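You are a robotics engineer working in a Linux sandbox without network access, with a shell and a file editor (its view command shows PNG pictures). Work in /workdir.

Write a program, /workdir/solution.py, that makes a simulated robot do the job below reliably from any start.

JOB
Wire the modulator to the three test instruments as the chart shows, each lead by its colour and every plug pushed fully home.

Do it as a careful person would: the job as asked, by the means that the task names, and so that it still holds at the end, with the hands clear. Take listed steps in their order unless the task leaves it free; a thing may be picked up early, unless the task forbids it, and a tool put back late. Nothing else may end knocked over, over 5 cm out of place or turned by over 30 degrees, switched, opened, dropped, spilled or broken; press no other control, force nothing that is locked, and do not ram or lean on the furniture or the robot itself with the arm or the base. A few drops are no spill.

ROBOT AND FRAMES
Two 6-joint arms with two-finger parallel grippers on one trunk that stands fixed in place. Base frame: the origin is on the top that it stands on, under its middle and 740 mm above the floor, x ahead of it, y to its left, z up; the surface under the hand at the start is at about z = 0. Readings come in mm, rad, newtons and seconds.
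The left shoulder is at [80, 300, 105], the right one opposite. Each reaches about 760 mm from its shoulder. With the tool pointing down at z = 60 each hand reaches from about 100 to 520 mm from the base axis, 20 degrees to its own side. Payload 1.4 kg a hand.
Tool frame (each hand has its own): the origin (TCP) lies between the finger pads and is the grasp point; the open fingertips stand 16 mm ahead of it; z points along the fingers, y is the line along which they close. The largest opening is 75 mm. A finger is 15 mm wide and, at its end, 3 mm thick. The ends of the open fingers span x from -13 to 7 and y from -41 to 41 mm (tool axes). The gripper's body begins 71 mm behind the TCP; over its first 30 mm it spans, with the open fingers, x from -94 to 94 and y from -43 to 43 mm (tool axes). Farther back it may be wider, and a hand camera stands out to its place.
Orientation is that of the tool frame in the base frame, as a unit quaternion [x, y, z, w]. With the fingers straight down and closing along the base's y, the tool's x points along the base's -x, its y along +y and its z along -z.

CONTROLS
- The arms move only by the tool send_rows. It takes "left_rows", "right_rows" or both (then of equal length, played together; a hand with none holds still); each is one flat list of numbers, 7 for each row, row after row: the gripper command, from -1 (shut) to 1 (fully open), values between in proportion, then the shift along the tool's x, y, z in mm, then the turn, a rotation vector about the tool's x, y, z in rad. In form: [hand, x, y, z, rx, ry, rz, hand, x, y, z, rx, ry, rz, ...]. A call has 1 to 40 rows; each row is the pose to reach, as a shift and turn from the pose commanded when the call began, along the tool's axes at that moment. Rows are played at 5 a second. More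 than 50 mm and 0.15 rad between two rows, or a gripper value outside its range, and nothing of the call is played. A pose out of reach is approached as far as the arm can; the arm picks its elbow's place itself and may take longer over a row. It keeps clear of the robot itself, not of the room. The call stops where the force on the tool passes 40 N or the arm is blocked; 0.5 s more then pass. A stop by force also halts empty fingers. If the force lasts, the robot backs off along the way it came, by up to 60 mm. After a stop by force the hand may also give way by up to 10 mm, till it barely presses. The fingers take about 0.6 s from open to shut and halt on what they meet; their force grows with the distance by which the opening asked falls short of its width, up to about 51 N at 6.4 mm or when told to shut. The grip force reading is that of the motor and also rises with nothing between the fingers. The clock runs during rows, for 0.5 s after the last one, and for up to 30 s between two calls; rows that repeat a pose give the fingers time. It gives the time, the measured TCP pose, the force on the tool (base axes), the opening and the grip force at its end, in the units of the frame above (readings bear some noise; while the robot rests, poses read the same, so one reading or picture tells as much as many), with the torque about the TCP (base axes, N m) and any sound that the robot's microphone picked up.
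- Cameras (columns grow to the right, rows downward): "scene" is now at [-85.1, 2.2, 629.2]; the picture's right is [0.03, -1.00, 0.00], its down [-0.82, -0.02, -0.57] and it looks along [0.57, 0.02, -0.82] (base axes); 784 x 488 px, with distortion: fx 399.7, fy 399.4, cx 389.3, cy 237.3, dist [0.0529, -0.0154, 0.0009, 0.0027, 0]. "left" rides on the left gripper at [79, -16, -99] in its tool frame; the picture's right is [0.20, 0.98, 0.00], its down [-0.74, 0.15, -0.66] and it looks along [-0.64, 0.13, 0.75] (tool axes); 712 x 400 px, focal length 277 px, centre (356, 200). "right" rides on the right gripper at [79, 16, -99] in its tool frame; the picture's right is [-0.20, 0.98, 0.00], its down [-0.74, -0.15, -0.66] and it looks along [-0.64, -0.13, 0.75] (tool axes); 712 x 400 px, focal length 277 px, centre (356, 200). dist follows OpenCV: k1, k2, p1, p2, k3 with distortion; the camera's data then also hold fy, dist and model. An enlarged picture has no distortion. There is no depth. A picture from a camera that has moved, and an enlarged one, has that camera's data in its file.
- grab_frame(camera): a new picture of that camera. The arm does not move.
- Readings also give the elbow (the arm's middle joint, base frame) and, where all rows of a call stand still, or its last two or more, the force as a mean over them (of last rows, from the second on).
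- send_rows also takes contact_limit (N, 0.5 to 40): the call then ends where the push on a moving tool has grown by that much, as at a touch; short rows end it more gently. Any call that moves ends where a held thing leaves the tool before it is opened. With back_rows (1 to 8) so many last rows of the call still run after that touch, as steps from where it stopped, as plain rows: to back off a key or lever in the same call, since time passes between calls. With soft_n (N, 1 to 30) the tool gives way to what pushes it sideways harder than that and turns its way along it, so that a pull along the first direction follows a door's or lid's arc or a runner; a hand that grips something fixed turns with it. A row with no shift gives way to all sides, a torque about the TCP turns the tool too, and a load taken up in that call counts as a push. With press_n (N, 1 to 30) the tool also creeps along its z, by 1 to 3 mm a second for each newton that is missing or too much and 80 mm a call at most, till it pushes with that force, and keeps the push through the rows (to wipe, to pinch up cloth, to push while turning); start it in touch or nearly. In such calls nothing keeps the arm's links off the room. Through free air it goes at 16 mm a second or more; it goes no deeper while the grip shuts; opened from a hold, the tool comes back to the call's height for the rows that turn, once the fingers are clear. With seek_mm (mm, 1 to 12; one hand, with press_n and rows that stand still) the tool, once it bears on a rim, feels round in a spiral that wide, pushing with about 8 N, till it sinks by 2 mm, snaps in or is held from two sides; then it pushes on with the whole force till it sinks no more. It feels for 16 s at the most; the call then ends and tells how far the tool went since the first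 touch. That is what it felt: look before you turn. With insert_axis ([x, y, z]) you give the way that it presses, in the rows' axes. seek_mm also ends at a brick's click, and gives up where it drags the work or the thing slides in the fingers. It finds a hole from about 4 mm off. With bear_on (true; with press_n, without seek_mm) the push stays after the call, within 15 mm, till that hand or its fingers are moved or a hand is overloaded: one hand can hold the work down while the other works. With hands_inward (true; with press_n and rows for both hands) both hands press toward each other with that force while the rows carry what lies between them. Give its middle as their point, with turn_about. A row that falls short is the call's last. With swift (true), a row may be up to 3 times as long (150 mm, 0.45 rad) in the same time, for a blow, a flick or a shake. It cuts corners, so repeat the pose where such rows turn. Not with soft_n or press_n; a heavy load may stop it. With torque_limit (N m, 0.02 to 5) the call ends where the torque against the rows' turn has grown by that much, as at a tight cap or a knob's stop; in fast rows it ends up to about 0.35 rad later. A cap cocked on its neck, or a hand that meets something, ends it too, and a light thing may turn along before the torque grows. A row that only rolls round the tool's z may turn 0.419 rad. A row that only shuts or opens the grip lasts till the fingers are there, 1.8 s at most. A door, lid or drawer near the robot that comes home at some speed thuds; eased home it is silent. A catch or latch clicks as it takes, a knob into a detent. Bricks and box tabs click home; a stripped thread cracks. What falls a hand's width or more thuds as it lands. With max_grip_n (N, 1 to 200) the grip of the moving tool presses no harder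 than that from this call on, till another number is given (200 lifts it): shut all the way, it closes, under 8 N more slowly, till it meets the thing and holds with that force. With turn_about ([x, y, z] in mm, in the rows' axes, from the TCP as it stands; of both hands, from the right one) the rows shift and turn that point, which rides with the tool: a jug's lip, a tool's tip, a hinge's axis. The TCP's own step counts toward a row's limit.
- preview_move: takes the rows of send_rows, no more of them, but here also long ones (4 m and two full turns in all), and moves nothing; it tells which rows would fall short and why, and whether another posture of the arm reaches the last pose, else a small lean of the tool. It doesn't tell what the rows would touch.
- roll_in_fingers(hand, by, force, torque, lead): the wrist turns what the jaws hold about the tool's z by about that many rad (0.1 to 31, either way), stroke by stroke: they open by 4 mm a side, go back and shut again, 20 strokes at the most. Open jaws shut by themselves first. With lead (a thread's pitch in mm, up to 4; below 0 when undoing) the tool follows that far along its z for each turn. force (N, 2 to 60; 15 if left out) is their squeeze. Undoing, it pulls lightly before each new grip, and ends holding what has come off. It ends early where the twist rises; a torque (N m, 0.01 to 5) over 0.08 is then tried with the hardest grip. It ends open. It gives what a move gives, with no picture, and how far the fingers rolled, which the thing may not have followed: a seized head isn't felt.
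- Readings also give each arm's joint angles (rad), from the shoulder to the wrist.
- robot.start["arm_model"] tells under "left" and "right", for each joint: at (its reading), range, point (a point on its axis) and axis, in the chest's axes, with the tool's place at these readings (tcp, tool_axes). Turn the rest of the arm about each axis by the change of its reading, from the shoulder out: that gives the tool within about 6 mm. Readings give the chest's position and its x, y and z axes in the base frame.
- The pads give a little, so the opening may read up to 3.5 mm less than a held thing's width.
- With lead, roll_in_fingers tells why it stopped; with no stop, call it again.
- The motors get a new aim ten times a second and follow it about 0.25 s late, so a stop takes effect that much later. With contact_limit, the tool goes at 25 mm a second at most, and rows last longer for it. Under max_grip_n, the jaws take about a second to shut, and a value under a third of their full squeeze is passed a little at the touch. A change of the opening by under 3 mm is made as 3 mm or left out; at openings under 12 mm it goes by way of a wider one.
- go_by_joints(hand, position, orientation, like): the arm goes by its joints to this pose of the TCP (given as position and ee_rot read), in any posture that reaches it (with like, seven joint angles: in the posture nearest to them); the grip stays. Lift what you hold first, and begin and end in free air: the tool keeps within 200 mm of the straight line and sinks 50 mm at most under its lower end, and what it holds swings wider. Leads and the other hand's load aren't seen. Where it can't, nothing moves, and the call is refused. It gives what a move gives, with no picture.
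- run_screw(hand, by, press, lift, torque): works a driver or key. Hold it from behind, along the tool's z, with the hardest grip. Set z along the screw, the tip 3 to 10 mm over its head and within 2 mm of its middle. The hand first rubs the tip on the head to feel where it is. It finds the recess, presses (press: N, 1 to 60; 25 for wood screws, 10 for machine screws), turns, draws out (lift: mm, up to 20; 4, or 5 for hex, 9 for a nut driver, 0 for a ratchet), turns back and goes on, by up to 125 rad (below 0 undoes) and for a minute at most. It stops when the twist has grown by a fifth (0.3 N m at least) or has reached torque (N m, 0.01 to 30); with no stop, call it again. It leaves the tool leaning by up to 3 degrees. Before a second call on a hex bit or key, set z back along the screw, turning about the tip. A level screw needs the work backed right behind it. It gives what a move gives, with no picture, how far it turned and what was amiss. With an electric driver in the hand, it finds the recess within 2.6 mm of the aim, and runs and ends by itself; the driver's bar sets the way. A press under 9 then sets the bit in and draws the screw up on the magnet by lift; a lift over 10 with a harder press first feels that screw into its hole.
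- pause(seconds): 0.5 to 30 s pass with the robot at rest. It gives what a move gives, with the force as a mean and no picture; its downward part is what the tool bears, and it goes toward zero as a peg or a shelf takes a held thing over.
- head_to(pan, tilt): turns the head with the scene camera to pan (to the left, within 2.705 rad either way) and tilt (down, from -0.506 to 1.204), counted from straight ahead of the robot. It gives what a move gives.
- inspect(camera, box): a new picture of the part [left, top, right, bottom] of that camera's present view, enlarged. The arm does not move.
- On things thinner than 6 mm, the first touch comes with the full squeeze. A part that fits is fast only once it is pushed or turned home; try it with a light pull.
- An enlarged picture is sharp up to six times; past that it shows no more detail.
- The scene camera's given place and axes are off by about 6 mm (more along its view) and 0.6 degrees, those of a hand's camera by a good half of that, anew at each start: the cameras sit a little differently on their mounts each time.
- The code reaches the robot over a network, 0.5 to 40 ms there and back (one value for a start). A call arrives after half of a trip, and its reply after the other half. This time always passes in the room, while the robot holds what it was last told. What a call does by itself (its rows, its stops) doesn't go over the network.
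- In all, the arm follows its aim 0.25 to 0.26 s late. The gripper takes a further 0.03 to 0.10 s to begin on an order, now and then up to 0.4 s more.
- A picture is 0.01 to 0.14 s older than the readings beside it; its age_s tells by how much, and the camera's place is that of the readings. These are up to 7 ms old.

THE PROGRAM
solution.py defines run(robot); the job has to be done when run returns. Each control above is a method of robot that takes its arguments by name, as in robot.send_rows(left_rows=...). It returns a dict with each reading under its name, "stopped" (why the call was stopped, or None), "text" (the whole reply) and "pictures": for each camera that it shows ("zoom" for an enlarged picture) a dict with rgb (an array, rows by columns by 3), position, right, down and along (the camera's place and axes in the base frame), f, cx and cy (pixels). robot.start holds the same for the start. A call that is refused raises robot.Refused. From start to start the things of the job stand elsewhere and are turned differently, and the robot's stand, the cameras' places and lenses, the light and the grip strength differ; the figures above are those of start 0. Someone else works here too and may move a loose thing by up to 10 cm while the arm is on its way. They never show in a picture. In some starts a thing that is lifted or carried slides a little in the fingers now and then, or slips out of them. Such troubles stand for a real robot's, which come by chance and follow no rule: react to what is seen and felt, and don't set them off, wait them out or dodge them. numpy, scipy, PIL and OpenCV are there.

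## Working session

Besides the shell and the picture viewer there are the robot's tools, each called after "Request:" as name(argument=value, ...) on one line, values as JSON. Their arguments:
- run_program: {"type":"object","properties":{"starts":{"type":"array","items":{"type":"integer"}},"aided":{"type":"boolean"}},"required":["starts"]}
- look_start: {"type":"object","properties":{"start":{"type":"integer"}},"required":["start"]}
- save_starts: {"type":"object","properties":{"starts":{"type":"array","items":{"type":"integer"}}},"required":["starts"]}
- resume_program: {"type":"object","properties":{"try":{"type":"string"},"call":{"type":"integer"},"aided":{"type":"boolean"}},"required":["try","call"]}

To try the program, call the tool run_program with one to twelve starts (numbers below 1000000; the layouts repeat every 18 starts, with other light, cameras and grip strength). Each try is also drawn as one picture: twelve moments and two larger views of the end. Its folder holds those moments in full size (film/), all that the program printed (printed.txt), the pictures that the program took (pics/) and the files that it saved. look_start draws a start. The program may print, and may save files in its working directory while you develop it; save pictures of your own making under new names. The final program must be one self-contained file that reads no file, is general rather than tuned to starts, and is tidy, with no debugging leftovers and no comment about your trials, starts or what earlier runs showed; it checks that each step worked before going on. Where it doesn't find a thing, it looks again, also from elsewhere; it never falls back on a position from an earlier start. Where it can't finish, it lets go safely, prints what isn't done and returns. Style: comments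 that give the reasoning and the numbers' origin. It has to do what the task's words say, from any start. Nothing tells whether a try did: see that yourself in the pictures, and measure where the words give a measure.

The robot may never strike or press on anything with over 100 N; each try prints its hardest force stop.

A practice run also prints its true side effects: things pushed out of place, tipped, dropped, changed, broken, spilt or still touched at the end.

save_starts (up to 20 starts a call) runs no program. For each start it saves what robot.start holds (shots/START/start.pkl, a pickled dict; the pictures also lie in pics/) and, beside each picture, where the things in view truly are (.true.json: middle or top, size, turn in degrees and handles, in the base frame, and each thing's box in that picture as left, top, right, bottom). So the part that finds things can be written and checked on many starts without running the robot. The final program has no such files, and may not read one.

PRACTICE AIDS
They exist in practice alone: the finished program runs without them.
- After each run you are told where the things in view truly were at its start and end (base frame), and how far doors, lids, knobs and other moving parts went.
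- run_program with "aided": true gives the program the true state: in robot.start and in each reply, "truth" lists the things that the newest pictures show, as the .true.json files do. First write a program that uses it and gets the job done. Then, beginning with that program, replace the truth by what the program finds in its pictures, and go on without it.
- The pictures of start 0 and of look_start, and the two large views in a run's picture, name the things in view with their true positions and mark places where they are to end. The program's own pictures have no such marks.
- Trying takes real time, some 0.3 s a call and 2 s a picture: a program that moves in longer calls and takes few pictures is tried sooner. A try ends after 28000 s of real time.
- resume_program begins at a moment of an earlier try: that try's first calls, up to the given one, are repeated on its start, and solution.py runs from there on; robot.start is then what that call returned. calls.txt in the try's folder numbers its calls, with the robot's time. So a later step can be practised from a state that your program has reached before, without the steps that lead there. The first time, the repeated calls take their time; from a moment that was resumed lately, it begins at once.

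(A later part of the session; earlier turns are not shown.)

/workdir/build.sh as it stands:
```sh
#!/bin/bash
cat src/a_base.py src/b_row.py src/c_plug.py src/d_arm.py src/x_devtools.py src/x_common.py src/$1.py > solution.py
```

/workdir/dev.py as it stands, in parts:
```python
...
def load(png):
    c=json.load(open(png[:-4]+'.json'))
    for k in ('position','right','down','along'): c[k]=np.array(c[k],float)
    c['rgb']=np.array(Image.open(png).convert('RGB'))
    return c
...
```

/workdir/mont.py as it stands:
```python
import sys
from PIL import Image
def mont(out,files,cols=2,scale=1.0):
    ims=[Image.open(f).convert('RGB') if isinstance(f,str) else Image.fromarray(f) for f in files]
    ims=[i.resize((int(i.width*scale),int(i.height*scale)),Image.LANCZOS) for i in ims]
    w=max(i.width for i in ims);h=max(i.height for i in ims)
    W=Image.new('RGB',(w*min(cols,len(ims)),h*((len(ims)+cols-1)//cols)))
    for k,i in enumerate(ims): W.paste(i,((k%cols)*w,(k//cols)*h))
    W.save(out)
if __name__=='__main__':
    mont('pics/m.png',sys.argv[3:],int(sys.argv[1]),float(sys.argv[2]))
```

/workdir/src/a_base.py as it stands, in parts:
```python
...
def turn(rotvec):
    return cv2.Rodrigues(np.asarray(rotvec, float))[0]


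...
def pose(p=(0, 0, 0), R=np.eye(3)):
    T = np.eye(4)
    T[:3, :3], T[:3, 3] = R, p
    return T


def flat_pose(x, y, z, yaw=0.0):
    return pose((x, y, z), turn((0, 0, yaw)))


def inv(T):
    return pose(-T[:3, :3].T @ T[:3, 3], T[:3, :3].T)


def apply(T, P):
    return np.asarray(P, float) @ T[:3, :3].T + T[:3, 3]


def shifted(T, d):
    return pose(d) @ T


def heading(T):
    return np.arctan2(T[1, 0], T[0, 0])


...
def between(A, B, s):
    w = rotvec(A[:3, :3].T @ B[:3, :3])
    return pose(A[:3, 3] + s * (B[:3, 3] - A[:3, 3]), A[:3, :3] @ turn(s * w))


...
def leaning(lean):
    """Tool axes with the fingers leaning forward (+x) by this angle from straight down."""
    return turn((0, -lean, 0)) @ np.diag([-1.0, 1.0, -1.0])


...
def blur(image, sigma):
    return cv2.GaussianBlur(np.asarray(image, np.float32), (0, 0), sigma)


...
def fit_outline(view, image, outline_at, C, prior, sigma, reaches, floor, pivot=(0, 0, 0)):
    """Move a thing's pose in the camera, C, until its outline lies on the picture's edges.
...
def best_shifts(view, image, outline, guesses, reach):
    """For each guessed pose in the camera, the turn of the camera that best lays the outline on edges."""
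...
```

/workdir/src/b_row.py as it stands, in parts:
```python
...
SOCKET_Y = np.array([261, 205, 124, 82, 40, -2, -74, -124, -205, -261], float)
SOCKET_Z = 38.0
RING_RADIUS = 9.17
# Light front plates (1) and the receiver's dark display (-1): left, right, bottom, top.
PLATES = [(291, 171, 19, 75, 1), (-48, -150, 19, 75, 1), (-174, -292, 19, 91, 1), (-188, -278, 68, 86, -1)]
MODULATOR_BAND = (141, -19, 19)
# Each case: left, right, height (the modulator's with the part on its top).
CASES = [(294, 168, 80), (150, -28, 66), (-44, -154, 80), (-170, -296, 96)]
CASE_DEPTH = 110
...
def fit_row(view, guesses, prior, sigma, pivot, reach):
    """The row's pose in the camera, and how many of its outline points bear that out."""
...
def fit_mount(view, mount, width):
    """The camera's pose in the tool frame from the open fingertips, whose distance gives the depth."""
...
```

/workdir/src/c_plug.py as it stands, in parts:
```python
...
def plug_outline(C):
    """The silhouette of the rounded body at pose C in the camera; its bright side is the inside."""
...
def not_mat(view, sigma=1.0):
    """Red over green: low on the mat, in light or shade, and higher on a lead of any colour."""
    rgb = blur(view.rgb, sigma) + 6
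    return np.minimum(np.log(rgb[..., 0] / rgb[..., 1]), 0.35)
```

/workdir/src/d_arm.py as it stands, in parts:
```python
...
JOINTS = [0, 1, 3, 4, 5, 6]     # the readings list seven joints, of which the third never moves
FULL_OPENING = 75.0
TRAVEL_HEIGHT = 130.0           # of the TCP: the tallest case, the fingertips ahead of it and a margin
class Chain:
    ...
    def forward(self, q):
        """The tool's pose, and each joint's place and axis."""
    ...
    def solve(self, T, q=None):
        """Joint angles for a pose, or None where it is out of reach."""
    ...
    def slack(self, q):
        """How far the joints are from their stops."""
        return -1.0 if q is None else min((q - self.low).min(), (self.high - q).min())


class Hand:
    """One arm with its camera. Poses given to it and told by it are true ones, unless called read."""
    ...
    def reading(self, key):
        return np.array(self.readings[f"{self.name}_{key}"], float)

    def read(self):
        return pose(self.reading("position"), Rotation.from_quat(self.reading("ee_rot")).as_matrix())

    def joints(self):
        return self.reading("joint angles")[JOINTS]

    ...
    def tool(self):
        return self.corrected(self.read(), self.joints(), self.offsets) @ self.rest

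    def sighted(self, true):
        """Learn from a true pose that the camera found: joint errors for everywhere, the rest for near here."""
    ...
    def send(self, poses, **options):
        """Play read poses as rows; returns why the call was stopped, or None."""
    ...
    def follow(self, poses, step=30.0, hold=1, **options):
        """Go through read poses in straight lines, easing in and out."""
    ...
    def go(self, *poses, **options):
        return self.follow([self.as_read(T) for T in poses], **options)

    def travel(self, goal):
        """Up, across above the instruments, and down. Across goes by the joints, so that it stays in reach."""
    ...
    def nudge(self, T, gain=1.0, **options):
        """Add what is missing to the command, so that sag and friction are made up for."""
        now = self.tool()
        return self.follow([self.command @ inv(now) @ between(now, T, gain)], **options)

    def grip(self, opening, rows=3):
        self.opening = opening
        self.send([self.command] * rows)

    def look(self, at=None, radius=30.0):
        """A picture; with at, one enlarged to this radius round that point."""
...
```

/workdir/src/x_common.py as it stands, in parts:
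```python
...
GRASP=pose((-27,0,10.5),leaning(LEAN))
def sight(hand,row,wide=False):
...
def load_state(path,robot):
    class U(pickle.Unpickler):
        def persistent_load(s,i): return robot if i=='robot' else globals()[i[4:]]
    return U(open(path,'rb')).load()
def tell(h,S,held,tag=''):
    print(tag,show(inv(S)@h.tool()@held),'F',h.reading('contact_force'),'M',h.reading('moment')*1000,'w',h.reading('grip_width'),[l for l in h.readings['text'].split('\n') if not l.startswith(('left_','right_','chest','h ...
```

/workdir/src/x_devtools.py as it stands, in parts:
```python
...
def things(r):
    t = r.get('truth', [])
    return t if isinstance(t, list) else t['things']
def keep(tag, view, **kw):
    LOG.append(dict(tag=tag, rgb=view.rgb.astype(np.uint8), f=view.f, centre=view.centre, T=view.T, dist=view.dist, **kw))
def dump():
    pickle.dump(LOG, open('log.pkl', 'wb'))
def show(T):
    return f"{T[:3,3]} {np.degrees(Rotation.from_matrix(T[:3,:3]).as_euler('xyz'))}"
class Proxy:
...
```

```bash
cd /workdir; cut -c1-200 runs/014_start1/printed.txt | head -32; python3 -c "
import pickle
from mont import mont
L=pickle.load(open('runs/014_start1/log.pkl','rb'))
mont('pics/m.png',[l['rgb'][::-1,::-1] for l in L if l['tag']=='push']+[l['rgb'][::-1,::-1] for l in L if l['tag']=='row'][-1:],2,1)"
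```

```text
sight 264 [-0.6  1.8  1.1] [-0.3  0.2 -0.2]
 [-17.    1.    1.2] [-0.1 -0.   0.2] F [ 0.4 -1.8  0.3] M [10. 30. 20.] w 12.6 []
 [-16.7  -0.3   0.5] [-0.2 -0.2  0.1] F [ 0.4  0.  -0.1] M [ 20.  20. -10.] w 12.6 []
 [-16.4   0.6   0.5] [ 0.1 -0.1 -0. ] F [-0.7  0.   0.5] M [ 0.  0. 10.] w 12.6 []
sight 272 [ 0.6 -1.7 -1. ] [ 0.2 -0.1  0.1]
 [-17.5  -1.3   0.9] [ 0.  -0.1 -0.3] F [-0.7  0.   0.5] M [ 0.  0. 10.] w 12.6 []
{'name': 'yellow plug', 'centre': [422.0, 102.0, 40.0], 'size': [14.0, 14.0, 51.0], 'yaw': -90.0, 'tilt': 91, 'foot_top_z': [32.0, 47.0]}
stopped in row 3 (left hand): it sank and bears again, or is held from two sides; the commanded pose is now the measured one
 [-5.8 -0.  -1.5] [ 0.   3.6 -1.6] F [-1.4  0.7 -0.2] M [20. 60. 30.] w 12.6 ['the left tool went since the first touch: [7.9, 1.0, 0.3]', 'stopped in row 3 (left hand): it sank and bears again, or is
{'name': 'yellow plug', 'centre': [433.0, 103.0, 39.0], 'size': [14.0, 14.0, 51.0], 'yaw': -91.0, 'tilt': 91, 'foot_top_z': [32.0, 47.0]}
None
0 [-6.7 -1.6 -0.9] [-0.3  0.5 -1. ] F [ 3.1 -2.3  0.5] M [ 20. 210. -70.] w 12.6 []
{'name': 'yellow plug', 'centre': [433.0, 103.0, 38.0], 'size': [14.0, 14.0, 51.0], 'yaw': -90.0, 'tilt': 94, 'foot_top_z': [29.0, 47.0]}
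None
4 [-5.1 -0.5 -0.5] [-0.2  0.1 -0.6] F [-5.2  2.4 -1.6] M [-50. 180. -40.] w 12.6 []
{'name': 'yellow plug', 'centre': [433.0, 103.0, 38.0], 'size': [14.0, 14.0, 51.0], 'yaw': -90.0, 'tilt': 95, 'foot_top_z': [29.0, 47.0]}
None
8 [-4.3  0.   0.2] [-0.3  0.  -0.4] F [-3.9 -2.3 -2.2] M [  60.  260. -110.] w 12.6 []
{'name': 'yellow plug', 'centre': [433.0, 103.0, 38.0], 'size': [14.0, 14.0, 51.0], 'yaw': -90.0, 'tilt': 95, 'foot_top_z': [29.0, 47.0]}
None
12 [-3.7  0.3  0.6] [-0.3 -0.1 -0.4] F [-10.2   1.7  -5.4] M [-120.  230.  -70.] w 12.6 []
{'name': 'yellow plug', 'centre': [433.0, 103.0, 38.0], 'size': [14.0, 14.0, 51.0], 'yaw': -90.0, 'tilt': 94, 'foot_top_z': [29.0, 47.0]}
None
16 [-2.5  0.9  1.2] [-0.3 -0.2 -0.3] F [-13.5  -2.3  -5.7] M [ 20. 160.   0.] w 12.6 []
{'name': 'yellow plug', 'centre': [433.0, 103.0, 38.0], 'size': [14.0, 14.0, 51.0], 'yaw': -90.0, 'tilt': 94, 'foot_top_z': [30.0, 47.0]}
None
20 [-1.7  1.1  1.8] [-0.3 -0.3 -0. ] F [-16.   -2.9  -3.8] M [-10. 150.   0.] w 12.6 []
{'name': 'yellow plug', 'centre': [433.0, 103.0, 38.0], 'size': [14.0, 14.0, 51.0], 'yaw': -90.0, 'tilt': 94, 'foot_top_z': [30.0, 47.0]}
None
24 [-1.2  1.3  2.9] [-0.4 -0.5  0.1] F [-12.8  -5.3  -3. ] M [ -20.  500. -140.] w 12.6 []
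{'name': 'yellow plug', 'centre': [433.0, 103.0, 39.0], 'size': [14.0, 14.0, 51.0], 'yaw': -90.0, 'tilt': 94, 'foot_top_z': [30.0, 47.0]}
None
```

View /workdir/pics/m.png

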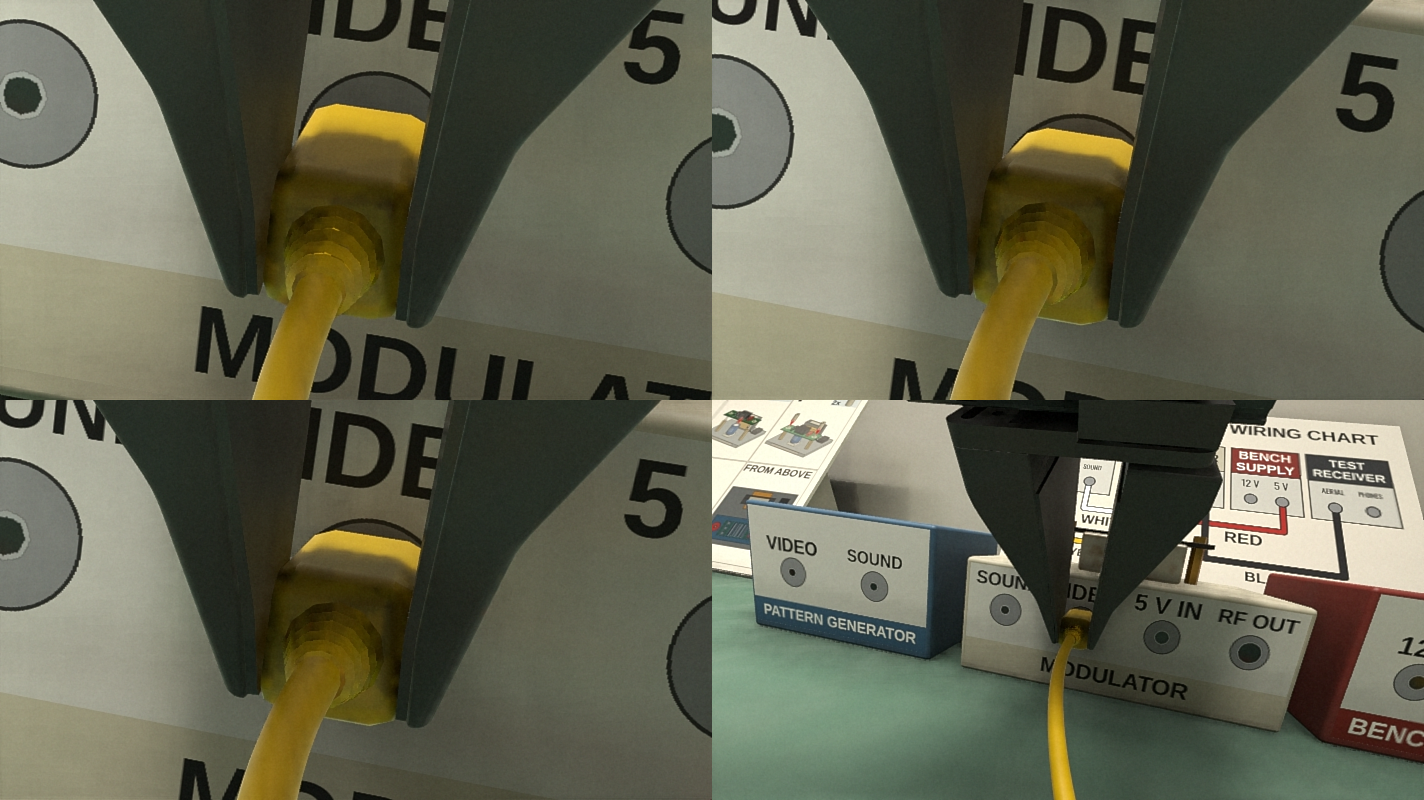

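```bash
cd /workdir; cat > src/x_exp4.py <<'E'

STIFF=np.array([260,220,220,15.6,13.6,10.])
def wound(h,T,F,tip):
    q=h.chain.solve(T,h.joints());now,P,A=h.chain.forward(q)
    tau=np.cross(A,apply(now,tip)-P)@F/1000
    return h.chain.forward(q+tau/STIFF)[0]@inv(now)@T
def run(robot):
    robot=Proxy(robot);H,row,S=load_state('/workdir/runs/011_start1/state.pkl',robot);h=H['left']
    held=inv(GRASP)@pose((5.5,0,1.2))
    def T(x,y=0,z=0): return S@pose((x,y,z))@inv(held)
    def truth():
        r=robot.grab_frame(camera='left');t=[t for t in things(r) if t['name']=='yellow plug'][0];print('    true',t['centre'],t['yaw'],t['tilt'])
    h.go(T(-24));sight(h,row)
    for y,z in ((0,3),(2.5,0),(-2.5,0),(0,-2.5),(3,3)):
        print('==',y,z)
        for k in range(3): h.nudge(T(-19,y,z))
        sight(h,row);h.nudge(T(-17,y,z));tell(h,S,held);truth()
        free=h.command.copy();fr=h.read()
        ax=h.command[:3,:3].T@(h.read()@inv(h.tool())@S)[:3,0]
        t0=h.readings['t'];h.send([h.command]*3,press_n=8,seek_mm=5,insert_axis=[float(a) for a in ax]);tell(h,S,held,h.readings['t']-t0);truth()
        h.follow([shifted(free,(-8,0,0))],step=6)
    dump()
E
./build.sh x_exp4
```

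```text
(no output)
```

Request:
resume_program(try="runs/011_start1", call=22, aided=true)

```text
start 1: the program ran to its end; ended at 127 s after 47 calls; force stops 0; side effects: yellow lead a is still touched; picture: runs/015_start1/film.png
truly, at the start (base frame, mm): yellow lead middle [305.0, 103.0, 3.0]; yellow plug middle [332.0, 337.0, 7.0], turned -22.0 degrees; yellow plug middle [317.0, -131.0, 7.0], turned -162.0 degrees; white lead middle [175.0, 120.0, 3.0]; white plug middle [197.0, 354.0, 7.0], turned -21.0 degrees; white plug middle [191.0, -114.0, 7.0], turned -161.0 degrees; red lead middle [345.0, 10.0, 3.0]; red plug middle [361.0, 243.0, 7.0], turned -19.0 degrees; red plug middle [366.0, -221.0, 7.0], turned -159.0 degrees; black lead middle [230.0, 41.0, 3.0]; black plug middle [232.0, 273.0, 7.0], turned -16.0 degrees; black plug middle [265.0, -189.0, 7.0], turned -156.0 degrees; reject tray middle [395.0, 465.0, 14.0], turned -90.0 degrees; capacitor holder middle [280.0, 500.0, 6.0], turned -90.0 degrees; red thumb nut middle [328.0, 592.0, 110.0], turned -90.0 degrees; spacer sleeve middle [328.0, 592.0, 85.0], turned -90.0 degrees
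truly, at the end (base frame, mm): yellow lead middle [287.0, -22.0, 13.0]; yellow plug middle [434.0, 104.0, 41.0], turned -91.0 degrees; yellow plug middle [332.0, -200.0, 7.0], turned -118.0 degrees; white lead middle [175.0, 120.0, 3.0]; white plug middle [197.0, 354.0, 7.0], turned -21.0 degrees; white plug middle [191.0, -114.0, 7.0], turned -161.0 degrees; red lead middle [345.0, 10.0, 3.0]; red plug middle [361.0, 243.0, 7.0], turned -19.0 degrees; red plug middle [366.0, -221.0, 7.0], turned -159.0 degrees; black lead middle [230.0, 41.0, 3.0]; black plug middle [232.0, 273.0, 7.0], turned -16.0 degrees; black plug middle [265.0, -189.0, 7.0], turned -156.0 degrees; wiring chart middle [656.0, 1.0, 133.0], turned -90.0 degrees; reject tray middle [395.0, 465.0, 14.0], turned -90.0 degrees; capacitor holder middle [280.0, 500.0, 6.0], turned -90.0 degrees
sight 264 [-0.6  1.8  1.1] [-0.3  0.2 -0.2]
== 0 3
sight 269 [ 0.1 -0.7 -0.4] [-0.1 -0.2 -0.1]
 [-16.6   0.1   2.3] [-0.2 -0.1  0.3] F [-2.9  1.6 -0.1] M [-10.   0.  20.] w 12.6 []
    true [422.0, 102.0, 41.0] -89.0 91
17.800000000000004 [-0.7  2.  -2. ] [ 1.6  8.4 -1.7] F [-10.   -2.2   3. ] M [90. 20. 70.] w 12.6 ['the left tool went since the first touch: [7.7, 1.2, 0.6]']
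    true [434.0, 104.0, 40.0] -92.0 90
== 2.5 0
sight 267 [0.2 0.2 0. ] [0.1 0.2 0.1]
 [-13.5   1.3   2.1] [-0.2 -0.7  0.5] F [-2.7  1.9 -1.2] M [ 10. -20. -20.] w 12.6 []
    true [425.0, 103.0, 40.0] -90.0 89
6.200000000000003 [-4.9  1.3  1.3] [ 0.2  2.9 -0.9] F [-3.  -0.2 -0.2] M [ 20. -60. -10.] w 12.6 ['the left tool went since the first touch: [5.0, 0.6, 0.9]', 'stopped in row 3 (left hand): it sank and bears again, or is held from two sides; the commanded pose is now the measured one']
    true [433.0, 103.0, 41.0] -91.0 87
== -2.5 0
sight 275 [-0.4  0.7  0.4] [-0.  -0.  -0.1]
 [-16.6  -1.8   0.8] [ 0.  -0.   0.2] F [-1.5  1.3 -1.2] M [-10.  30. -20.] w 12.6 []
    true [421.0, 99.0, 40.0] -90.0 90
18.200000000000003 [ -9.3  -5.6 -15.2] [ 5.1 11.7 -1.3] F [-10.6  -1.2   4.4] M [170. 140. 100.] w 12.6 ['the left tool went since the first touch: [2.7, -4.8, -4.8]']
    true [425.0, 96.0, 26.0] -92.0 78
== 0 -2.5
sight 276 [ 2.2 -2.2 -0.9] [0.2 0.2 0.4]
 [-14.1  -4.3   2.1] [-1.2 -1.   0.1] F [-6.8 -0.6  1.1] M [ -50. -120.  -40.] w 12.6 []
    true [424.0, 98.0, 41.0] -90.0 91
5.5 [-7.8 -1.   1. ] [1.7 3.9 0.2] F [-1.3 -0.6 -1.4] M [ 20.  10. -30.] w 12.6 ['the left tool went since the first touch: [8.0, 3.5, 3.1]', 'stopped in row 3 (left hand): it sank and bears again, or is held from two sides; the commanded pose is now the measured one']
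    true [432.0, 103.0, 42.0] -89.0 86
== 3 3
sight 264 [-2.2  2.1  0.4] [-0.3 -0.3 -0.5]
 [-16.9   3.1   3.5] [-0.  -0.1  0.1] F [-1.3  3.4 -0.3] M [-10. -50. -20.] w 12.6 []
    true [422.0, 106.0, 42.0] -90.0 90
17.799999999999997 [-0.5  1.6 -0.2] [ 2.4  8.3 -1.2] F [-15.7   3.9  -3.1] M [-50. -60. 140.] w 12.6 ['the left tool went since the first touch: [7.3, 0.2, 1.0]']
    true [434.0, 103.0, 41.0] -91.0 88
```

```bash
cd /workdir; cut -c1-260 runs/015_start1/printed.txt
```

```text
sight 264 [-0.6  1.8  1.1] [-0.3  0.2 -0.2]
== 0 3
sight 269 [ 0.1 -0.7 -0.4] [-0.1 -0.2 -0.1]
 [-16.6   0.1   2.3] [-0.2 -0.1  0.3] F [-2.9  1.6 -0.1] M [-10.   0.  20.] w 12.6 []
    true [422.0, 102.0, 41.0] -89.0 91
17.800000000000004 [-0.7  2.  -2. ] [ 1.6  8.4 -1.7] F [-10.   -2.2   3. ] M [90. 20. 70.] w 12.6 ['the left tool went since the first touch: [7.7, 1.2, 0.6]']
    true [434.0, 104.0, 40.0] -92.0 90
== 2.5 0
sight 267 [0.2 0.2 0. ] [0.1 0.2 0.1]
 [-13.5   1.3   2.1] [-0.2 -0.7  0.5] F [-2.7  1.9 -1.2] M [ 10. -20. -20.] w 12.6 []
    true [425.0, 103.0, 40.0] -90.0 89
6.200000000000003 [-4.9  1.3  1.3] [ 0.2  2.9 -0.9] F [-3.  -0.2 -0.2] M [ 20. -60. -10.] w 12.6 ['the left tool went since the first touch: [5.0, 0.6, 0.9]', 'stopped in row 3 (left hand): it sank and bears again, or is held from two sides; the commanded pose
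    true [433.0, 103.0, 41.0] -91.0 87
== -2.5 0
sight 275 [-0.4  0.7  0.4] [-0.  -0.  -0.1]
 [-16.6  -1.8   0.8] [ 0.  -0.   0.2] F [-1.5  1.3 -1.2] M [-10.  30. -20.] w 12.6 []
    true [421.0, 99.0, 40.0] -90.0 90
18.200000000000003 [ -9.3  -5.6 -15.2] [ 5.1 11.7 -1.3] F [-10.6  -1.2   4.4] M [170. 140. 100.] w 12.6 ['the left tool went since the first touch: [2.7, -4.8, -4.8]']
    true [425.0, 96.0, 26.0] -92.0 78
== 0 -2.5
sight 276 [ 2.2 -2.2 -0.9] [0.2 0.2 0.4]
 [-14.1  -4.3   2.1] [-1.2 -1.   0.1] F [-6.8 -0.6  1.1] M [ -50. -120.  -40.] w 12.6 []
    true [424.0, 98.0, 41.0] -90.0 91
5.5 [-7.8 -1.   1. ] [1.7 3.9 0.2] F [-1.3 -0.6 -1.4] M [ 20.  10. -30.] w 12.6 ['the left tool went since the first touch: [8.0, 3.5, 3.1]', 'stopped in row 3 (left hand): it sank and bears again, or is held from two sides; the commanded pose is now the measu
    true [432.0, 103.0, 42.0] -89.0 86
== 3 3
sight 264 [-2.2  2.1  0.4] [-0.3 -0.3 -0.5]
 [-16.9   3.1   3.5] [-0.  -0.1  0.1] F [-1.3  3.4 -0.3] M [-10. -50. -20.] w 12.6 []
    true [422.0, 106.0, 42.0] -90.0 90
17.799999999999997 [-0.5  1.6 -0.2] [ 2.4  8.3 -1.2] F [-15.7   3.9  -3.1] M [-50. -60. 140.] w 12.6 ['the left tool went since the first touch: [7.3, 0.2, 1.0]']
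    true [434.0, 103.0, 41.0] -91.0 88
```

```bash
cd /workdir; python3 -c "
import pickle,numpy as np
st=pickle.load(open('shots/1/start.pkl','rb'))
for k,v in st['arm_model']['left'].items(): print(k,v)
print(st.keys())
"; grep -h "snap" runs/014_start1/replies.txt | cut -c1-900; grep -h "preview" runs/*/replies.txt | cut -c1-700 | head -5; cat src/x_exp1.py | head -60; python3 mont.py 3 0.55 runs/015_start1/film/*0[0-5]*.png; ls runs/015_start1/film
```

```text
at [0.00436, 0.43441, 0.0, 1.26571, 1.43763, 1.56608, 0.00855]
range [[-2.58309, 3.01942], [-1.53589, 2.05949], [0.0, 0.0], [0.03491, 3.05433], [-1.53589, 1.53589], [0.03491, 3.10669], [-2.05949, 2.05949]]
point [[60.0, 300.0, -40.9], [80.0, 299.9, 0.0], [80.0, 299.9, 0.0], [191.1, 299.4, 239.5], [441.8, 298.3, 267.4], [481.6, 298.1, 193.6], [442.2, 298.1, 158.1]]
axis [[0.0, 0.0, -1.0], [0.0044, 1.0, 0.0], [0.0, 0.0, 0.0], [0.0044, 1.0, 0.0], [0.0044, 1.0, 0.0], [1.0, -0.0044, 0.0039], [-0.0039, 0.0047, 1.0]]
slides [False, False, False, False, False, False, False]
tcp [398.7, 297.3, 27.0]
tool_axes [[-1.0, -0.0041, -0.0039], [-0.0041, 1.0, -0.0047], [0.0039, -0.0047, -1.0]]
dict_keys(['stopped', 'text', 't', 'left_position', 'left_ee_rot', 'left_contact_force', 'left_moment', 'left_grip_width', 'left_grasp_force', 'left_joint angles', 'left_elbow', 'right_position', 'right_ee_rot', 'right_contact_force', 'right_moment', 'right_grip_width', 'right_grasp_force', 'right_joint angles', 'right_elbow', 'chest position', 'chest axes', 'head pan, tilt', 'pictures', 'arm_model'])
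#27 send_rows {'left_rows': (3, [-1.0, -13.32, -2.23, 2.17, -0.0, -0.05, -0.03])} :: t: 48.6 | left_position: [426.5, 104.0, 55.6] | left_ee_rot: [-0.061, 0.933, -0.02, 0.354] | left_contact_force: [-20.8, -4.7, -6.0] | left_moment: [-0.16, 0.34, -0.13] | left_grip_width: 12.6 | left_grasp_force: 55.9 | left_joint angles: [0.586, 0.188, 0.0, 2.012, 0.309, 1.953, 0.59] | heard: snap

LEAN=np.radians(40)
GRASP=pose((-27,0,10.5),leaning(LEAN))
def sight(hand,row,wide=False):
    v=hand.look();C=inv(v.T)@row
    guesses=[pose((0,0,dz),turn((0,0,a)))@C for a in (np.radians([-6,-4,-2,0,2,4,6]) if wide else [0]) for dz in ((-10,0,10) if wide else [0])]
    C2,good=fit_row(v,guesses,C,(.05,.05,.05,10,10,10),apply(inv(row),hand.tool()[:3,3]),40 if wide else 12)
    true=row@inv(C2)@inv(hand.mount)
    print('sight',good.sum(),show(inv(hand.tool())@true))
    if good.sum()>80: hand.sighted(true)
    keep('row',v,mount=hand.mount,true=true)
def run(robot):
    robot=Proxy(robot);rd=dict(robot.start);H={n:Hand(robot,n,rd) for n in('left','right')}
    T0=things(robot.start);t=[t for t in T0 if 'tray' in t['name']][0]['centre']
    row=flat_pose(t[0]+55,t[1]-445,0)
    for h in H.values():
        h.travel(flat_pose(290,h.side*500,200,h.side*.7)@pose(R=leaning(.5)))
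    for h in H.values():
        h.travel(pose((250,h.side*280,130),leaning(0.2)))
        v=h.look(apply(h.tool(),(5,0,8)),30);m,g=fit_mount(v,h.mount,75);print('mount',m[:3,3],g);h.mount=m;keep('mount',v)
        for y,yaw in ((200,0),(60,-.3),(-40,.4)):
            h.go(row@flat_pose(-110,h.side*y,80,h.side*yaw)@pose(R=leaning(.6)));sight(h,row,not h.sightings)
        print(np.degrees(h.offsets[:6]),h.offsets[6:])
        h.opening=34
        for t in T0:
            if 'plug' in t['name'] and t['centre'][1]*h.side>0:
                P=flat_pose(*t['centre'],np.radians(t['yaw']+90))@pose((12 if t['size'][2]>48 else 14,0,0))
                G=shifted(P@GRASP,(0,0,60))
                if h.chain.slack(h.chain.solve(G))<.2: continue
                h.travel(G)
                keep('hover',h.look(P[:3,3],60),P=P,name=t['name'],mount=h.mount)
                keep('hover2',h.look(apply(P,(-14,0,0)),26),P=P,name=t['name'],mount=h.mount)
        h.travel(flat_pose(290,h.side*500,200,h.side*.7)@pose(R=leaning(.5)))
    h=H['left']
    t=[t for t in T0 if 'red plug' in t['name'] and t['centre'][1]>0][0]
    P=flat_pose(*t['centre'],np.radians(t['yaw']+90))@pose((14,0,0));G=P@GRASP
    h.travel(shifted(G,(0,0,40)));h.go(shifted(G,(0,0,15)));h.nudge(shifted(G,(0,0,15)))
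    keep('low',h.look(apply(P,(-14,0,0)),26),P=P,name=t['name'],mount=h.mount)
    for k in range(9):
        h.follow([shifted(h.command,(0,0,-2.5))]);print(h.tool()[:3,3]-G[:3,3],h.reading('contact_force'))
        if h.reading('contact_force')[2]>6: break
    keep('down',h.look(apply(P,(-14,0,0)),26),P=P,name=t['name'],mount=h.mount)
    h.follow([shifted(h.command,(0,0,3))]);print(h.tool()[:3,3]-G[:3,3],h.reading('contact_force'))
    h.grip(0,4);print('grip',h.reading('grip_width'),h.reading('grasp_force'))
    h.go(shifted(G,(0,0,40)),step=15)
    keep('held',h.look(apply(h.tool()@inv(GRASP),(-14,0,0)),20),name=t['name'],mount=h.mount)
    S=row@pose((0,40,38))
    h.go(shifted(S@pose((-60,0,0))@GRASP,(0,0,15)),S@pose((-30,0,0))@GRASP,step=20)
    sight(h,row);h.nudge(S@pose((-30,0,0))@GRASP);sight(h,row)
    keep('held',h.look(apply(h.tool()@inv(GRASP),(-14,0,0)),20),name=t['name'],mount=h.mount)
    r=robot.grab_frame(camera='left');print([t for t in things(r) if t['name']=='red plug'],show(h.tool()@inv(GRASP)))
    dump()
00_28s.png
01_33s.png
02_51s.png
03_57s.png
04_63s.png
05_69s.png
06_89s.png
07_95s.png
08_100s.png
09_106s.png
10_126s.png
11_127s.png
```

View /workdir/runs/015_start1/film.png

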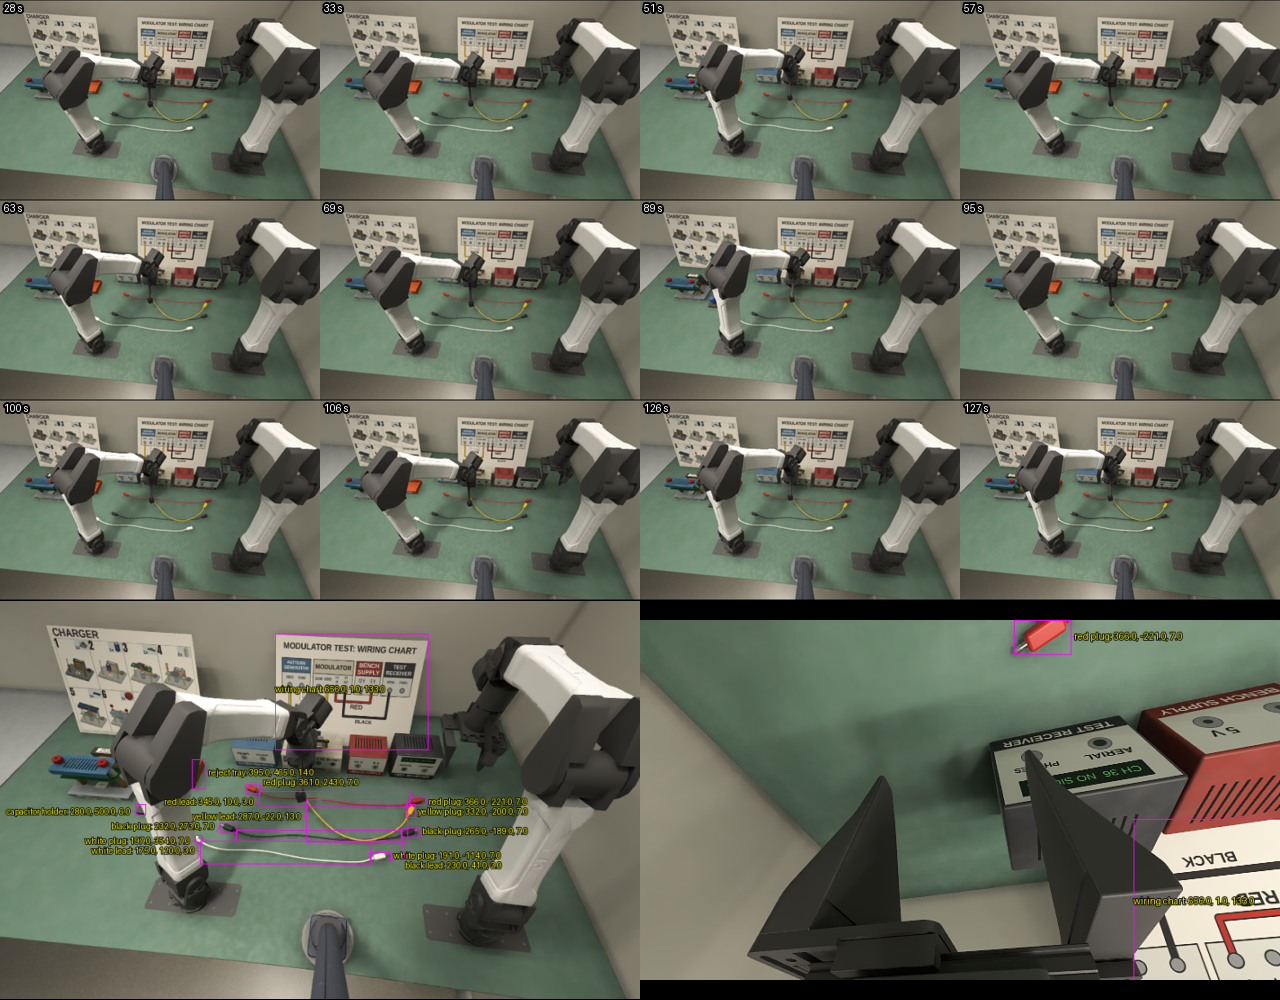

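```bash
cd /workdir; python3 - <<'E'
s=open('src/b_row.py').read()
s=s.replace("SOCKET_Z = 38.0","SOCKET_Z = 40.0").replace("PLATES = [(291, 171, 19, 75, 1), (-48, -150, 19, 75, 1), (-174, -292, 19, 91, 1), (-188, -278, 68, 86, -1)]","PLATES = [(291, 171, 21, 77, 1), (-48, -150, 21, 77, 1), (-174, -292, 21, 93, 1), (-188, -278, 70, 88, -1)]").replace("(141, -19, 19)","(141, -19, 21)").replace("CASES = [(294, 168, 80), (150, -28, 66), (-44, -154, 80), (-170, -296, 96)]","CASES = [(294, 168, 82), (150, -28, 68), (-44, -154, 82), (-170, -296, 98)]")
open('src/b_row.py','w').write(s)
s=open('src/d_arm.py').read()
s=s.replace('''    def grip(self''','''    def wind_up(self, force, point):
        """The change of command that makes the soft joints press with this force at a point, without moving."""
        q = self.joints()
        now, points, axes = self.chain.forward(q)
        torques = np.cross(axes, point - points) @ force / 1000
        return inv(now) @ self.chain.forward(q + torques / JOINT_STIFFNESS)[0]

    def grip(self''').replace('''FULL_OPENING = 75.0''','''JOINT_STIFFNESS = np.array([260, 220, 220, 15.6, 13.6, 10])     # N m/rad, from pressing on a fixed thing
FULL_OPENING = 75.0''')
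open('src/d_arm.py','w').write(s)
E
cat > src/x_common.py <<'E'

LEAN=np.radians(40)
GRASP=pose((-30,0,10),leaning(LEAN))
PIN=dict(yellow=14,white=14,red=9,black=9)
def sight(hand,row,wide=False):
    v=hand.look();C=inv(v.T)@row
    guesses=[pose((0,0,dz),turn((0,0,a)))@C for a in (np.radians([-6,-4,-2,0,2,4,6]) if wide else [0]) for dz in ((-10,0,10) if wide else [0])]
    C2,good=fit_row(v,guesses,C,(.05,.05,.05,10,10,10),apply(inv(row),hand.tool()[:3,3]),40 if wide else 12)
    true=row@inv(C2)@inv(hand.mount)
    if wide or good.sum()<150: print('sight',good.sum(),show(inv(hand.tool())@true))
    if good.sum()>80: hand.sighted(true)
def tell(h,S,held,tag=''):
    print(tag,show(inv(S)@h.tool()@held),'F',h.reading('contact_force'),'w',h.reading('grip_width'),[l for l in h.readings['text'].split('\n') if not l.startswith(('left_','right_','chest','head','t:','left joints','right joints'))])
def lead_image(view,colour):
    im=not_mat(view)
    return im-0.3*np.log(blur(view.rgb[...,1],1.0)+10) if colour=='black' else im
def find_plug(hand,colour,P,radius,yaws,reach):
    mid=pose((-14,0,0))
    v=hand.look((P@mid)[:3,3],radius);im=lead_image(v,colour);fits=[]
    for a in yaws:
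        C=inv(v.T)@P@mid@flat_pose(0,0,0,a)@inv(mid)
        C=best_shifts(v,4*im,plug_outline(C),[C],reach)[0]
        eye,at=v.T[:3,3],(v.T@C@mid)[:3,3]
        at=eye+(at-eye)*((P@mid)[2,3]-eye[2])/(at[2]-eye[2])
        C=inv(v.T)@flat_pose(*at,heading(P)+a)@inv(mid)
        fits.append(fit_outline(v,im,plug_outline,C,C,(.03,.05,.2,10,10,3),(16,10,6,4,3,2),.01,mid[:3,3]))
    C,good,_=max(fits,key=lambda f:f[1].mean())
    keep('find',v,C=C,good=good,name=colour,P=P,mount=hand.mount)
    return v.T@C,good.mean()
def ends_outline(C):
    P,t,b=plug_outline(C);k=np.abs(P[:,1])<5.5
    return P[k],t[k],b[k]
def measure_held(hand,colour,held):
    v=hand.look(apply(hand.tool()@held,(-14,0,0)),16);C0=inv(hand.mount)@held
    C,good,seen=fit_outline(v,lead_image(v,colour),ends_outline,C0,C0,(.01,.06,.005,1.5,.1,3),(40,24,12,8,5,3),.01,(-20,0,0))
    keep('held',v,C=C,C0=C0,good=good,name=colour,mount=hand.mount)
    return hand.mount@C,good.mean()
E
cat > src/x_exp5.py <<'E'

def run(robot):
    robot=Proxy(robot);rd=dict(robot.start);H={n:Hand(robot,n,rd) for n in('left','right')}
    T0=things(robot.start);t=[t for t in T0 if 'tray' in t['name']][0]['centre']
    row=flat_pose(t[0]+55,t[1]-444,0)
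    def park(h): h.travel(flat_pose(290,h.side*500,200,h.side*.7)@pose(R=leaning(.5)))
    def truth(h,colour,near):
        r=robot.grab_frame(camera=h.name);t=min([t for t in things(r) if t['name']==colour+' plug'],key=lambda t:np.linalg.norm(t['centre']-near));print('    true',t['centre'],t['yaw'],t['tilt'])
    for h in H.values():
        h.travel(pose((250,h.side*280,130),leaning(0.2)))
        v=h.look(apply(h.tool(),(5,0,8)),30);m,g=fit_mount(v,h.mount,75);h.mount=m
        for y,yaw in ((200,0),(60,-.3),(-40,.4)):
            h.go(row@flat_pose(-110,h.side*y,80,h.side*yaw)@pose(R=leaning(.6)));sight(h,row,not h.sightings)
        park(h)
    try:
      for colour,name,side,k in (('red','left',1,4),('red','right',-1,7),('black','left',1,5),('black','right',-1,8),('white','left',1,1),('yellow','left',1,0)):
        h=H[name];S=row@pose((0,SOCKET_Y[k],SOCKET_Z));pin=PIN[colour]
        r=robot.grab_frame(camera='scene')
        t=max([t for t in things(r) if t['name']==colour+' plug' and t['centre'][2]<20],key=lambda t:side*t['centre'][1])
        P=flat_pose(*t['centre'],np.radians(t['yaw']+90))@pose(((37+pin)/2-pin,0,0));P0=P
        print('=====',colour,name,t['centre'],t['yaw'],'call',robot.n,h.chain.slack(h.chain.solve(P@GRASP)))
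        if h.chain.slack(h.chain.solve(P@GRASP))<.05: continue
        h.opening=30;h.travel(shifted(P@GRASP,(0,0,55)))
        P,g=find_plug(h,colour,P,32,(-.25,0,.25),70);print('hover',show(inv(P0)@P),g)
        def level(P): return flat_pose(*apply(P,(-14,0,0)),heading(P))@pose((14,0,0))
        h.go(shifted(level(P)@GRASP,(0,0,14)));h.nudge(shifted(level(P)@GRASP,(0,0,14)))
        P,g=find_plug(h,colour,level(P),22,(0,),60);print('low',show(inv(P0)@P),g)
        G=level(P)@GRASP
        h.opening=24;h.nudge(shifted(G,(0,0,5)));h.nudge(G);print('down',show(inv(G@inv(GRASP))@h.tool()@inv(GRASP)),h.reading('contact_force'))
        held=inv(h.tool())@P
        h.grip(0,4);print('grip',h.reading('grip_width'),h.reading('grasp_force'),show(inv(G@inv(GRASP))@h.tool()@inv(GRASP)))
        c=apply(GRASP@held,(-20,0,0));held=inv(GRASP)@pose((c[0]+20,0,c[2]));print('held0',show(GRASP@held))
        h.go(shifted(G,(0,0,50)),step=15)
        M=S@pose((-125,0,5),turn((0,.28,0)))@GRASP
        h.go(M,step=25)
        held,g=measure_held(h,colour,held);print('held',show(GRASP@held),g)
        tip=held@pose((pin,0,0))
        def aim(x): return S@pose((x,0,0))@inv(tip)
        h.go(aim(-25),aim(-14),step=20)
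        for x in (-10,-7,-5):
            sight(h,row);tell(h,S,tip,'line');h.nudge(aim(x))
        sight(h,row);tell(h,S,tip,'line');truth(h,colour,S[:3,3]);sag=inv(h.tool())@h.command;lead=0
        while lead<6:
            x=(inv(S)@h.tool()@tip)[0,3];h.nudge(aim(x+3));sight(h,row);lead+=3-((inv(S)@h.tool()@tip)[0,3]-x);tell(h,S,tip,f'adv {lead:.1f}')
        truth(h,colour,S[:3,3]);keep('push',h.look(apply(h.tool()@held,(-14,0,0)),20))
        E=inv(S)@h.tool()@tip;x0=E[0,3];snap=False
        for F in range(5,50,5):
            now=h.tool();x=(inv(S)@now@tip)[0,3];goal=S@pose((2*x-x0,E[1,3],E[2,3]))@inv(tip);x0=x
            h.follow([h.command@inv(now)@between(now,goal,.7)@h.wind_up(5*S[:3,0],S[:3,3])],step=15);tell(h,S,tip,f'push {F}')
            snap='snap' in h.readings['text']
            if snap or h.reading('contact_force')[0]<-34 or np.abs((inv(S)@h.tool()@tip)[1:3,3]).max()>6: break
        h.follow([aim(pin if snap else -8)@sag],step=15);tell(h,S,tip,'relax');truth(h,colour,S[:3,3])
        if not snap: break
        h.grip(26,3);tell(h,S,tip,'open');h.follow([h.command@pose((0,0,-45))],step=15);truth(h,colour,S[:3,3])
        keep('after',h.look(S[:3,3],40))
        park(h)
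    finally: dump()
E
./build.sh x_exp5
```

```text
(no output)
```

Request:
run_program(starts=[0], aided=true)

```text
start 0: the program ran to its end; ended at 145 s after 154 calls; force stops 1, the hardest at 40 N; side effects: black lead b is still touched; picture: runs/016_start0/film.png
truly, at the start (base frame, mm): yellow lead middle [322.0, -64.0, 3.0]; yellow plug middle [400.0, 158.0, 7.0], turned -34.0 degrees; yellow plug middle [280.0, -293.0, 7.0], turned -172.0 degrees; white lead middle [178.0, 93.0, 3.0]; white plug middle [249.0, 317.0, 7.0], turned -33.0 degrees; white plug middle [145.0, -140.0, 7.0], turned -173.0 degrees; red lead middle [326.0, 89.0, 3.0]; red plug middle [360.0, 318.0, 7.0], turned -22.0 degrees; red plug middle [361.0, -131.0, 7.0], turned -143.0 degrees; black lead middle [290.0, -24.0, 4.0]; black plug middle [280.0, 208.0, 7.0], turned -14.0 degrees; black plug middle [332.0, -255.0, 7.0], turned -159.0 degrees; reject tray middle [395.0, 465.0, 14.0], turned -90.0 degrees; capacitor holder middle [280.0, 500.0, 6.0], turned -90.0 degrees; red thumb nut middle [328.0, 592.0, 110.0], turned -90.0 degrees; spacer sleeve middle [328.0, 592.0, 85.0], turned -90.0 degrees
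truly, at the end (base frame, mm): yellow lead middle [323.0, -64.0, 3.0]; yellow plug middle [400.0, 158.0, 7.0], turned -34.0 degrees; yellow plug middle [280.0, -293.0, 7.0], turned -172.0 degrees; white lead middle [178.0, 93.0, 3.0]; white plug middle [249.0, 317.0, 7.0], turned -33.0 degrees; white plug middle [145.0, -140.0, 7.0], turned -173.0 degrees; red lead middle [317.0, -22.0, 19.0]; red plug middle [436.0, 61.0, 40.0], turned -90.0 degrees; red plug middle [436.0, -103.0, 40.0], turned -90.0 degrees; black lead middle [301.0, -23.0, 13.0]; black plug middle [279.0, 203.0, 7.0], turned -12.0 degrees; black plug middle [418.0, -183.0, 46.0], turned -90.0 degrees; red thumb nut middle [328.0, 592.0, 110.0], turned -90.0 degrees; new capacitor middle [280.0, 500.0, 29.0], turned -90.0 degrees; slotted guard middle [328.0, 650.0, 95.0], turned -90.0 degrees; capacitor holder middle [280.0, 500.0, 6.0], turned -90.0 degrees
ft [280.0, 208.0, 7.0] -14.0 call 104 -1.0
===== black right [332.0, -255.0, 7.0] -159.0 call 105 0.3268215478955192
hover [ 9.4 -2.5 -4.4] [-1.6 -3.4 -0.9] 0.5087719298245614
low [11.2 -4.4 -2.5] [-0.8 -2.6 -1.7] 0.47474747474747475
down [0.6 0.5 3.4] [-0.1 -0.5  0.4] [-3.1  2.3 12.2]
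grip 13.0 51.0 [ 1.2 -0.7  3.5] [-0.3 -0.7  0.4]
held0 [-0.6  0.  -3.5] [0. 0. 0.]
held [-0.9  0.  -2.3] [ 0.3 -4.1 -0. ] 0.5294117647058824
line [-15.   -1.   -0.3] [ 0.1  0.2 -0.8] F [-2.9 -0.2 -0.4] w 13.0 []
line [-10.5  -0.4  -0.2] [-0.1  0.1  0.4] F [-2.9 -0.7 -0.8] w 13.0 []
line [-7.4  0.5  0.2] [-0.1  0.1  0.4] F [-3.4 -1.6 -1. ] w 13.0 []
line [-4.6  0.1 -0.5] [ 0.  -0.2  0.1] F [-1.2 -0.1 -0.3] w 13.0 []
    true [412.0, -184.0, 43.0] -90.0 87
adv -1.1 [-0.5  1.   0.9] [ 0.1 -0.4 -0. ] F [-3.1 -0.7 -0.9] w 13.0 []
adv -1.2 [ 2.6 -1.3  0.2] [ 0.1 -0.  -0.4] F [-3.4 -0.7 -0.6] w 13.0 []
adv -2.1 [6.5 0.2 1.1] [ 0.2  0.2 -0.3] F [-3.  -0.7 -1.7] w 13.0 []
adv -1.1 [ 8.5 -0.3 -1.4] [-0.1  0.4  0.2] F [-3.3 -0.6 -0.3] w 13.0 []
adv 0.9 [ 9.5  0.1 -0.9] [-0.1  0.4  0.1] F [-2.7  0.2 -0.6] w 13.0 []
adv 3.4 [10.   0.1 -1.9] [-0.   0.3  0.1] F [-0.6  1.8 -1.2] w 13.0 []
adv 6.0 [10.4  0.1 -2.2] [-0.1  1.   0.1] F [-4.7 -1.9 -1.5] w 13.0 []
adv 8.5 [10.9  0.1 -2.2] [-0.1  0.8  0.2] F [-1.1  2.2  0. ] w 13.0 []
    true [428.0, -184.0, 42.0] -90.0 86
push 5 [13.7  0.4 -0.9] [ 0.2 -0.4  0.1] F [-7.2 -1.1 -3.8] w 13.0 []
push 10 [16.2  0.5 -0.5] [ 0.1 -0.3  0.1] F [-13.3  -2.8  -4.4] w 13.0 []
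push 15 [17.8  0.   0.3] [-0.2 -0.1 -0.1] F [-13.2   0.9  -4. ] w 13.0 []
push 20 [19.4  0.3  1.2] [-0.2 -0.5  0.1] F [-20.9  -2.   -6.1] w 13.0 []
push 25 [15.6  0.2 -2.5] [0.1 0.8 0. ] F [ 0.2  1.8 -3.4] w 13.0 ['stops so far: 1, the hardest at 40 N', 'stopped in row 4 (right hand): the force on the tool passed its limit at 40 N (the readings are from after the stop); the commanded pose is now the measured one']
push 30 [16.5  0.2 -1.1] [ 0.2 -0.  -0.2] F [ 0.5  1.9 -2.1] w 13.0 ['stops so far: 1, the hardest at 40 N']
push 35 [17.9  0.2  0.1] [ 0.  -0.6 -0.1] F [-4.1  2.8 -3.4] w 13.0 ['stops so far: 1, the hardest at 40 N']
push 40 [18.9 -0.3  0.3] [ 0.1 -0.4 -0.1] F [-12.4   1.4  -4.7] w 13.0 ['stops so far: 1, the hardest at 40 N']
push 45 [20.4 -0.1  0.8] [ 0.1 -0.5 -0.3] F [-28.   -2.6  -7. ] w 13.0 ['stops so far: 1, the hardest at 40 N']
relax [0.2 2.7 3.6] [ 0.4 -1.6 -0.1] F [4.  0.4 0.3] w 12.8 ['stops so far: 1, the hardest at 40 N']
    true [418.0, -183.0, 46.0] -90.0 87
```

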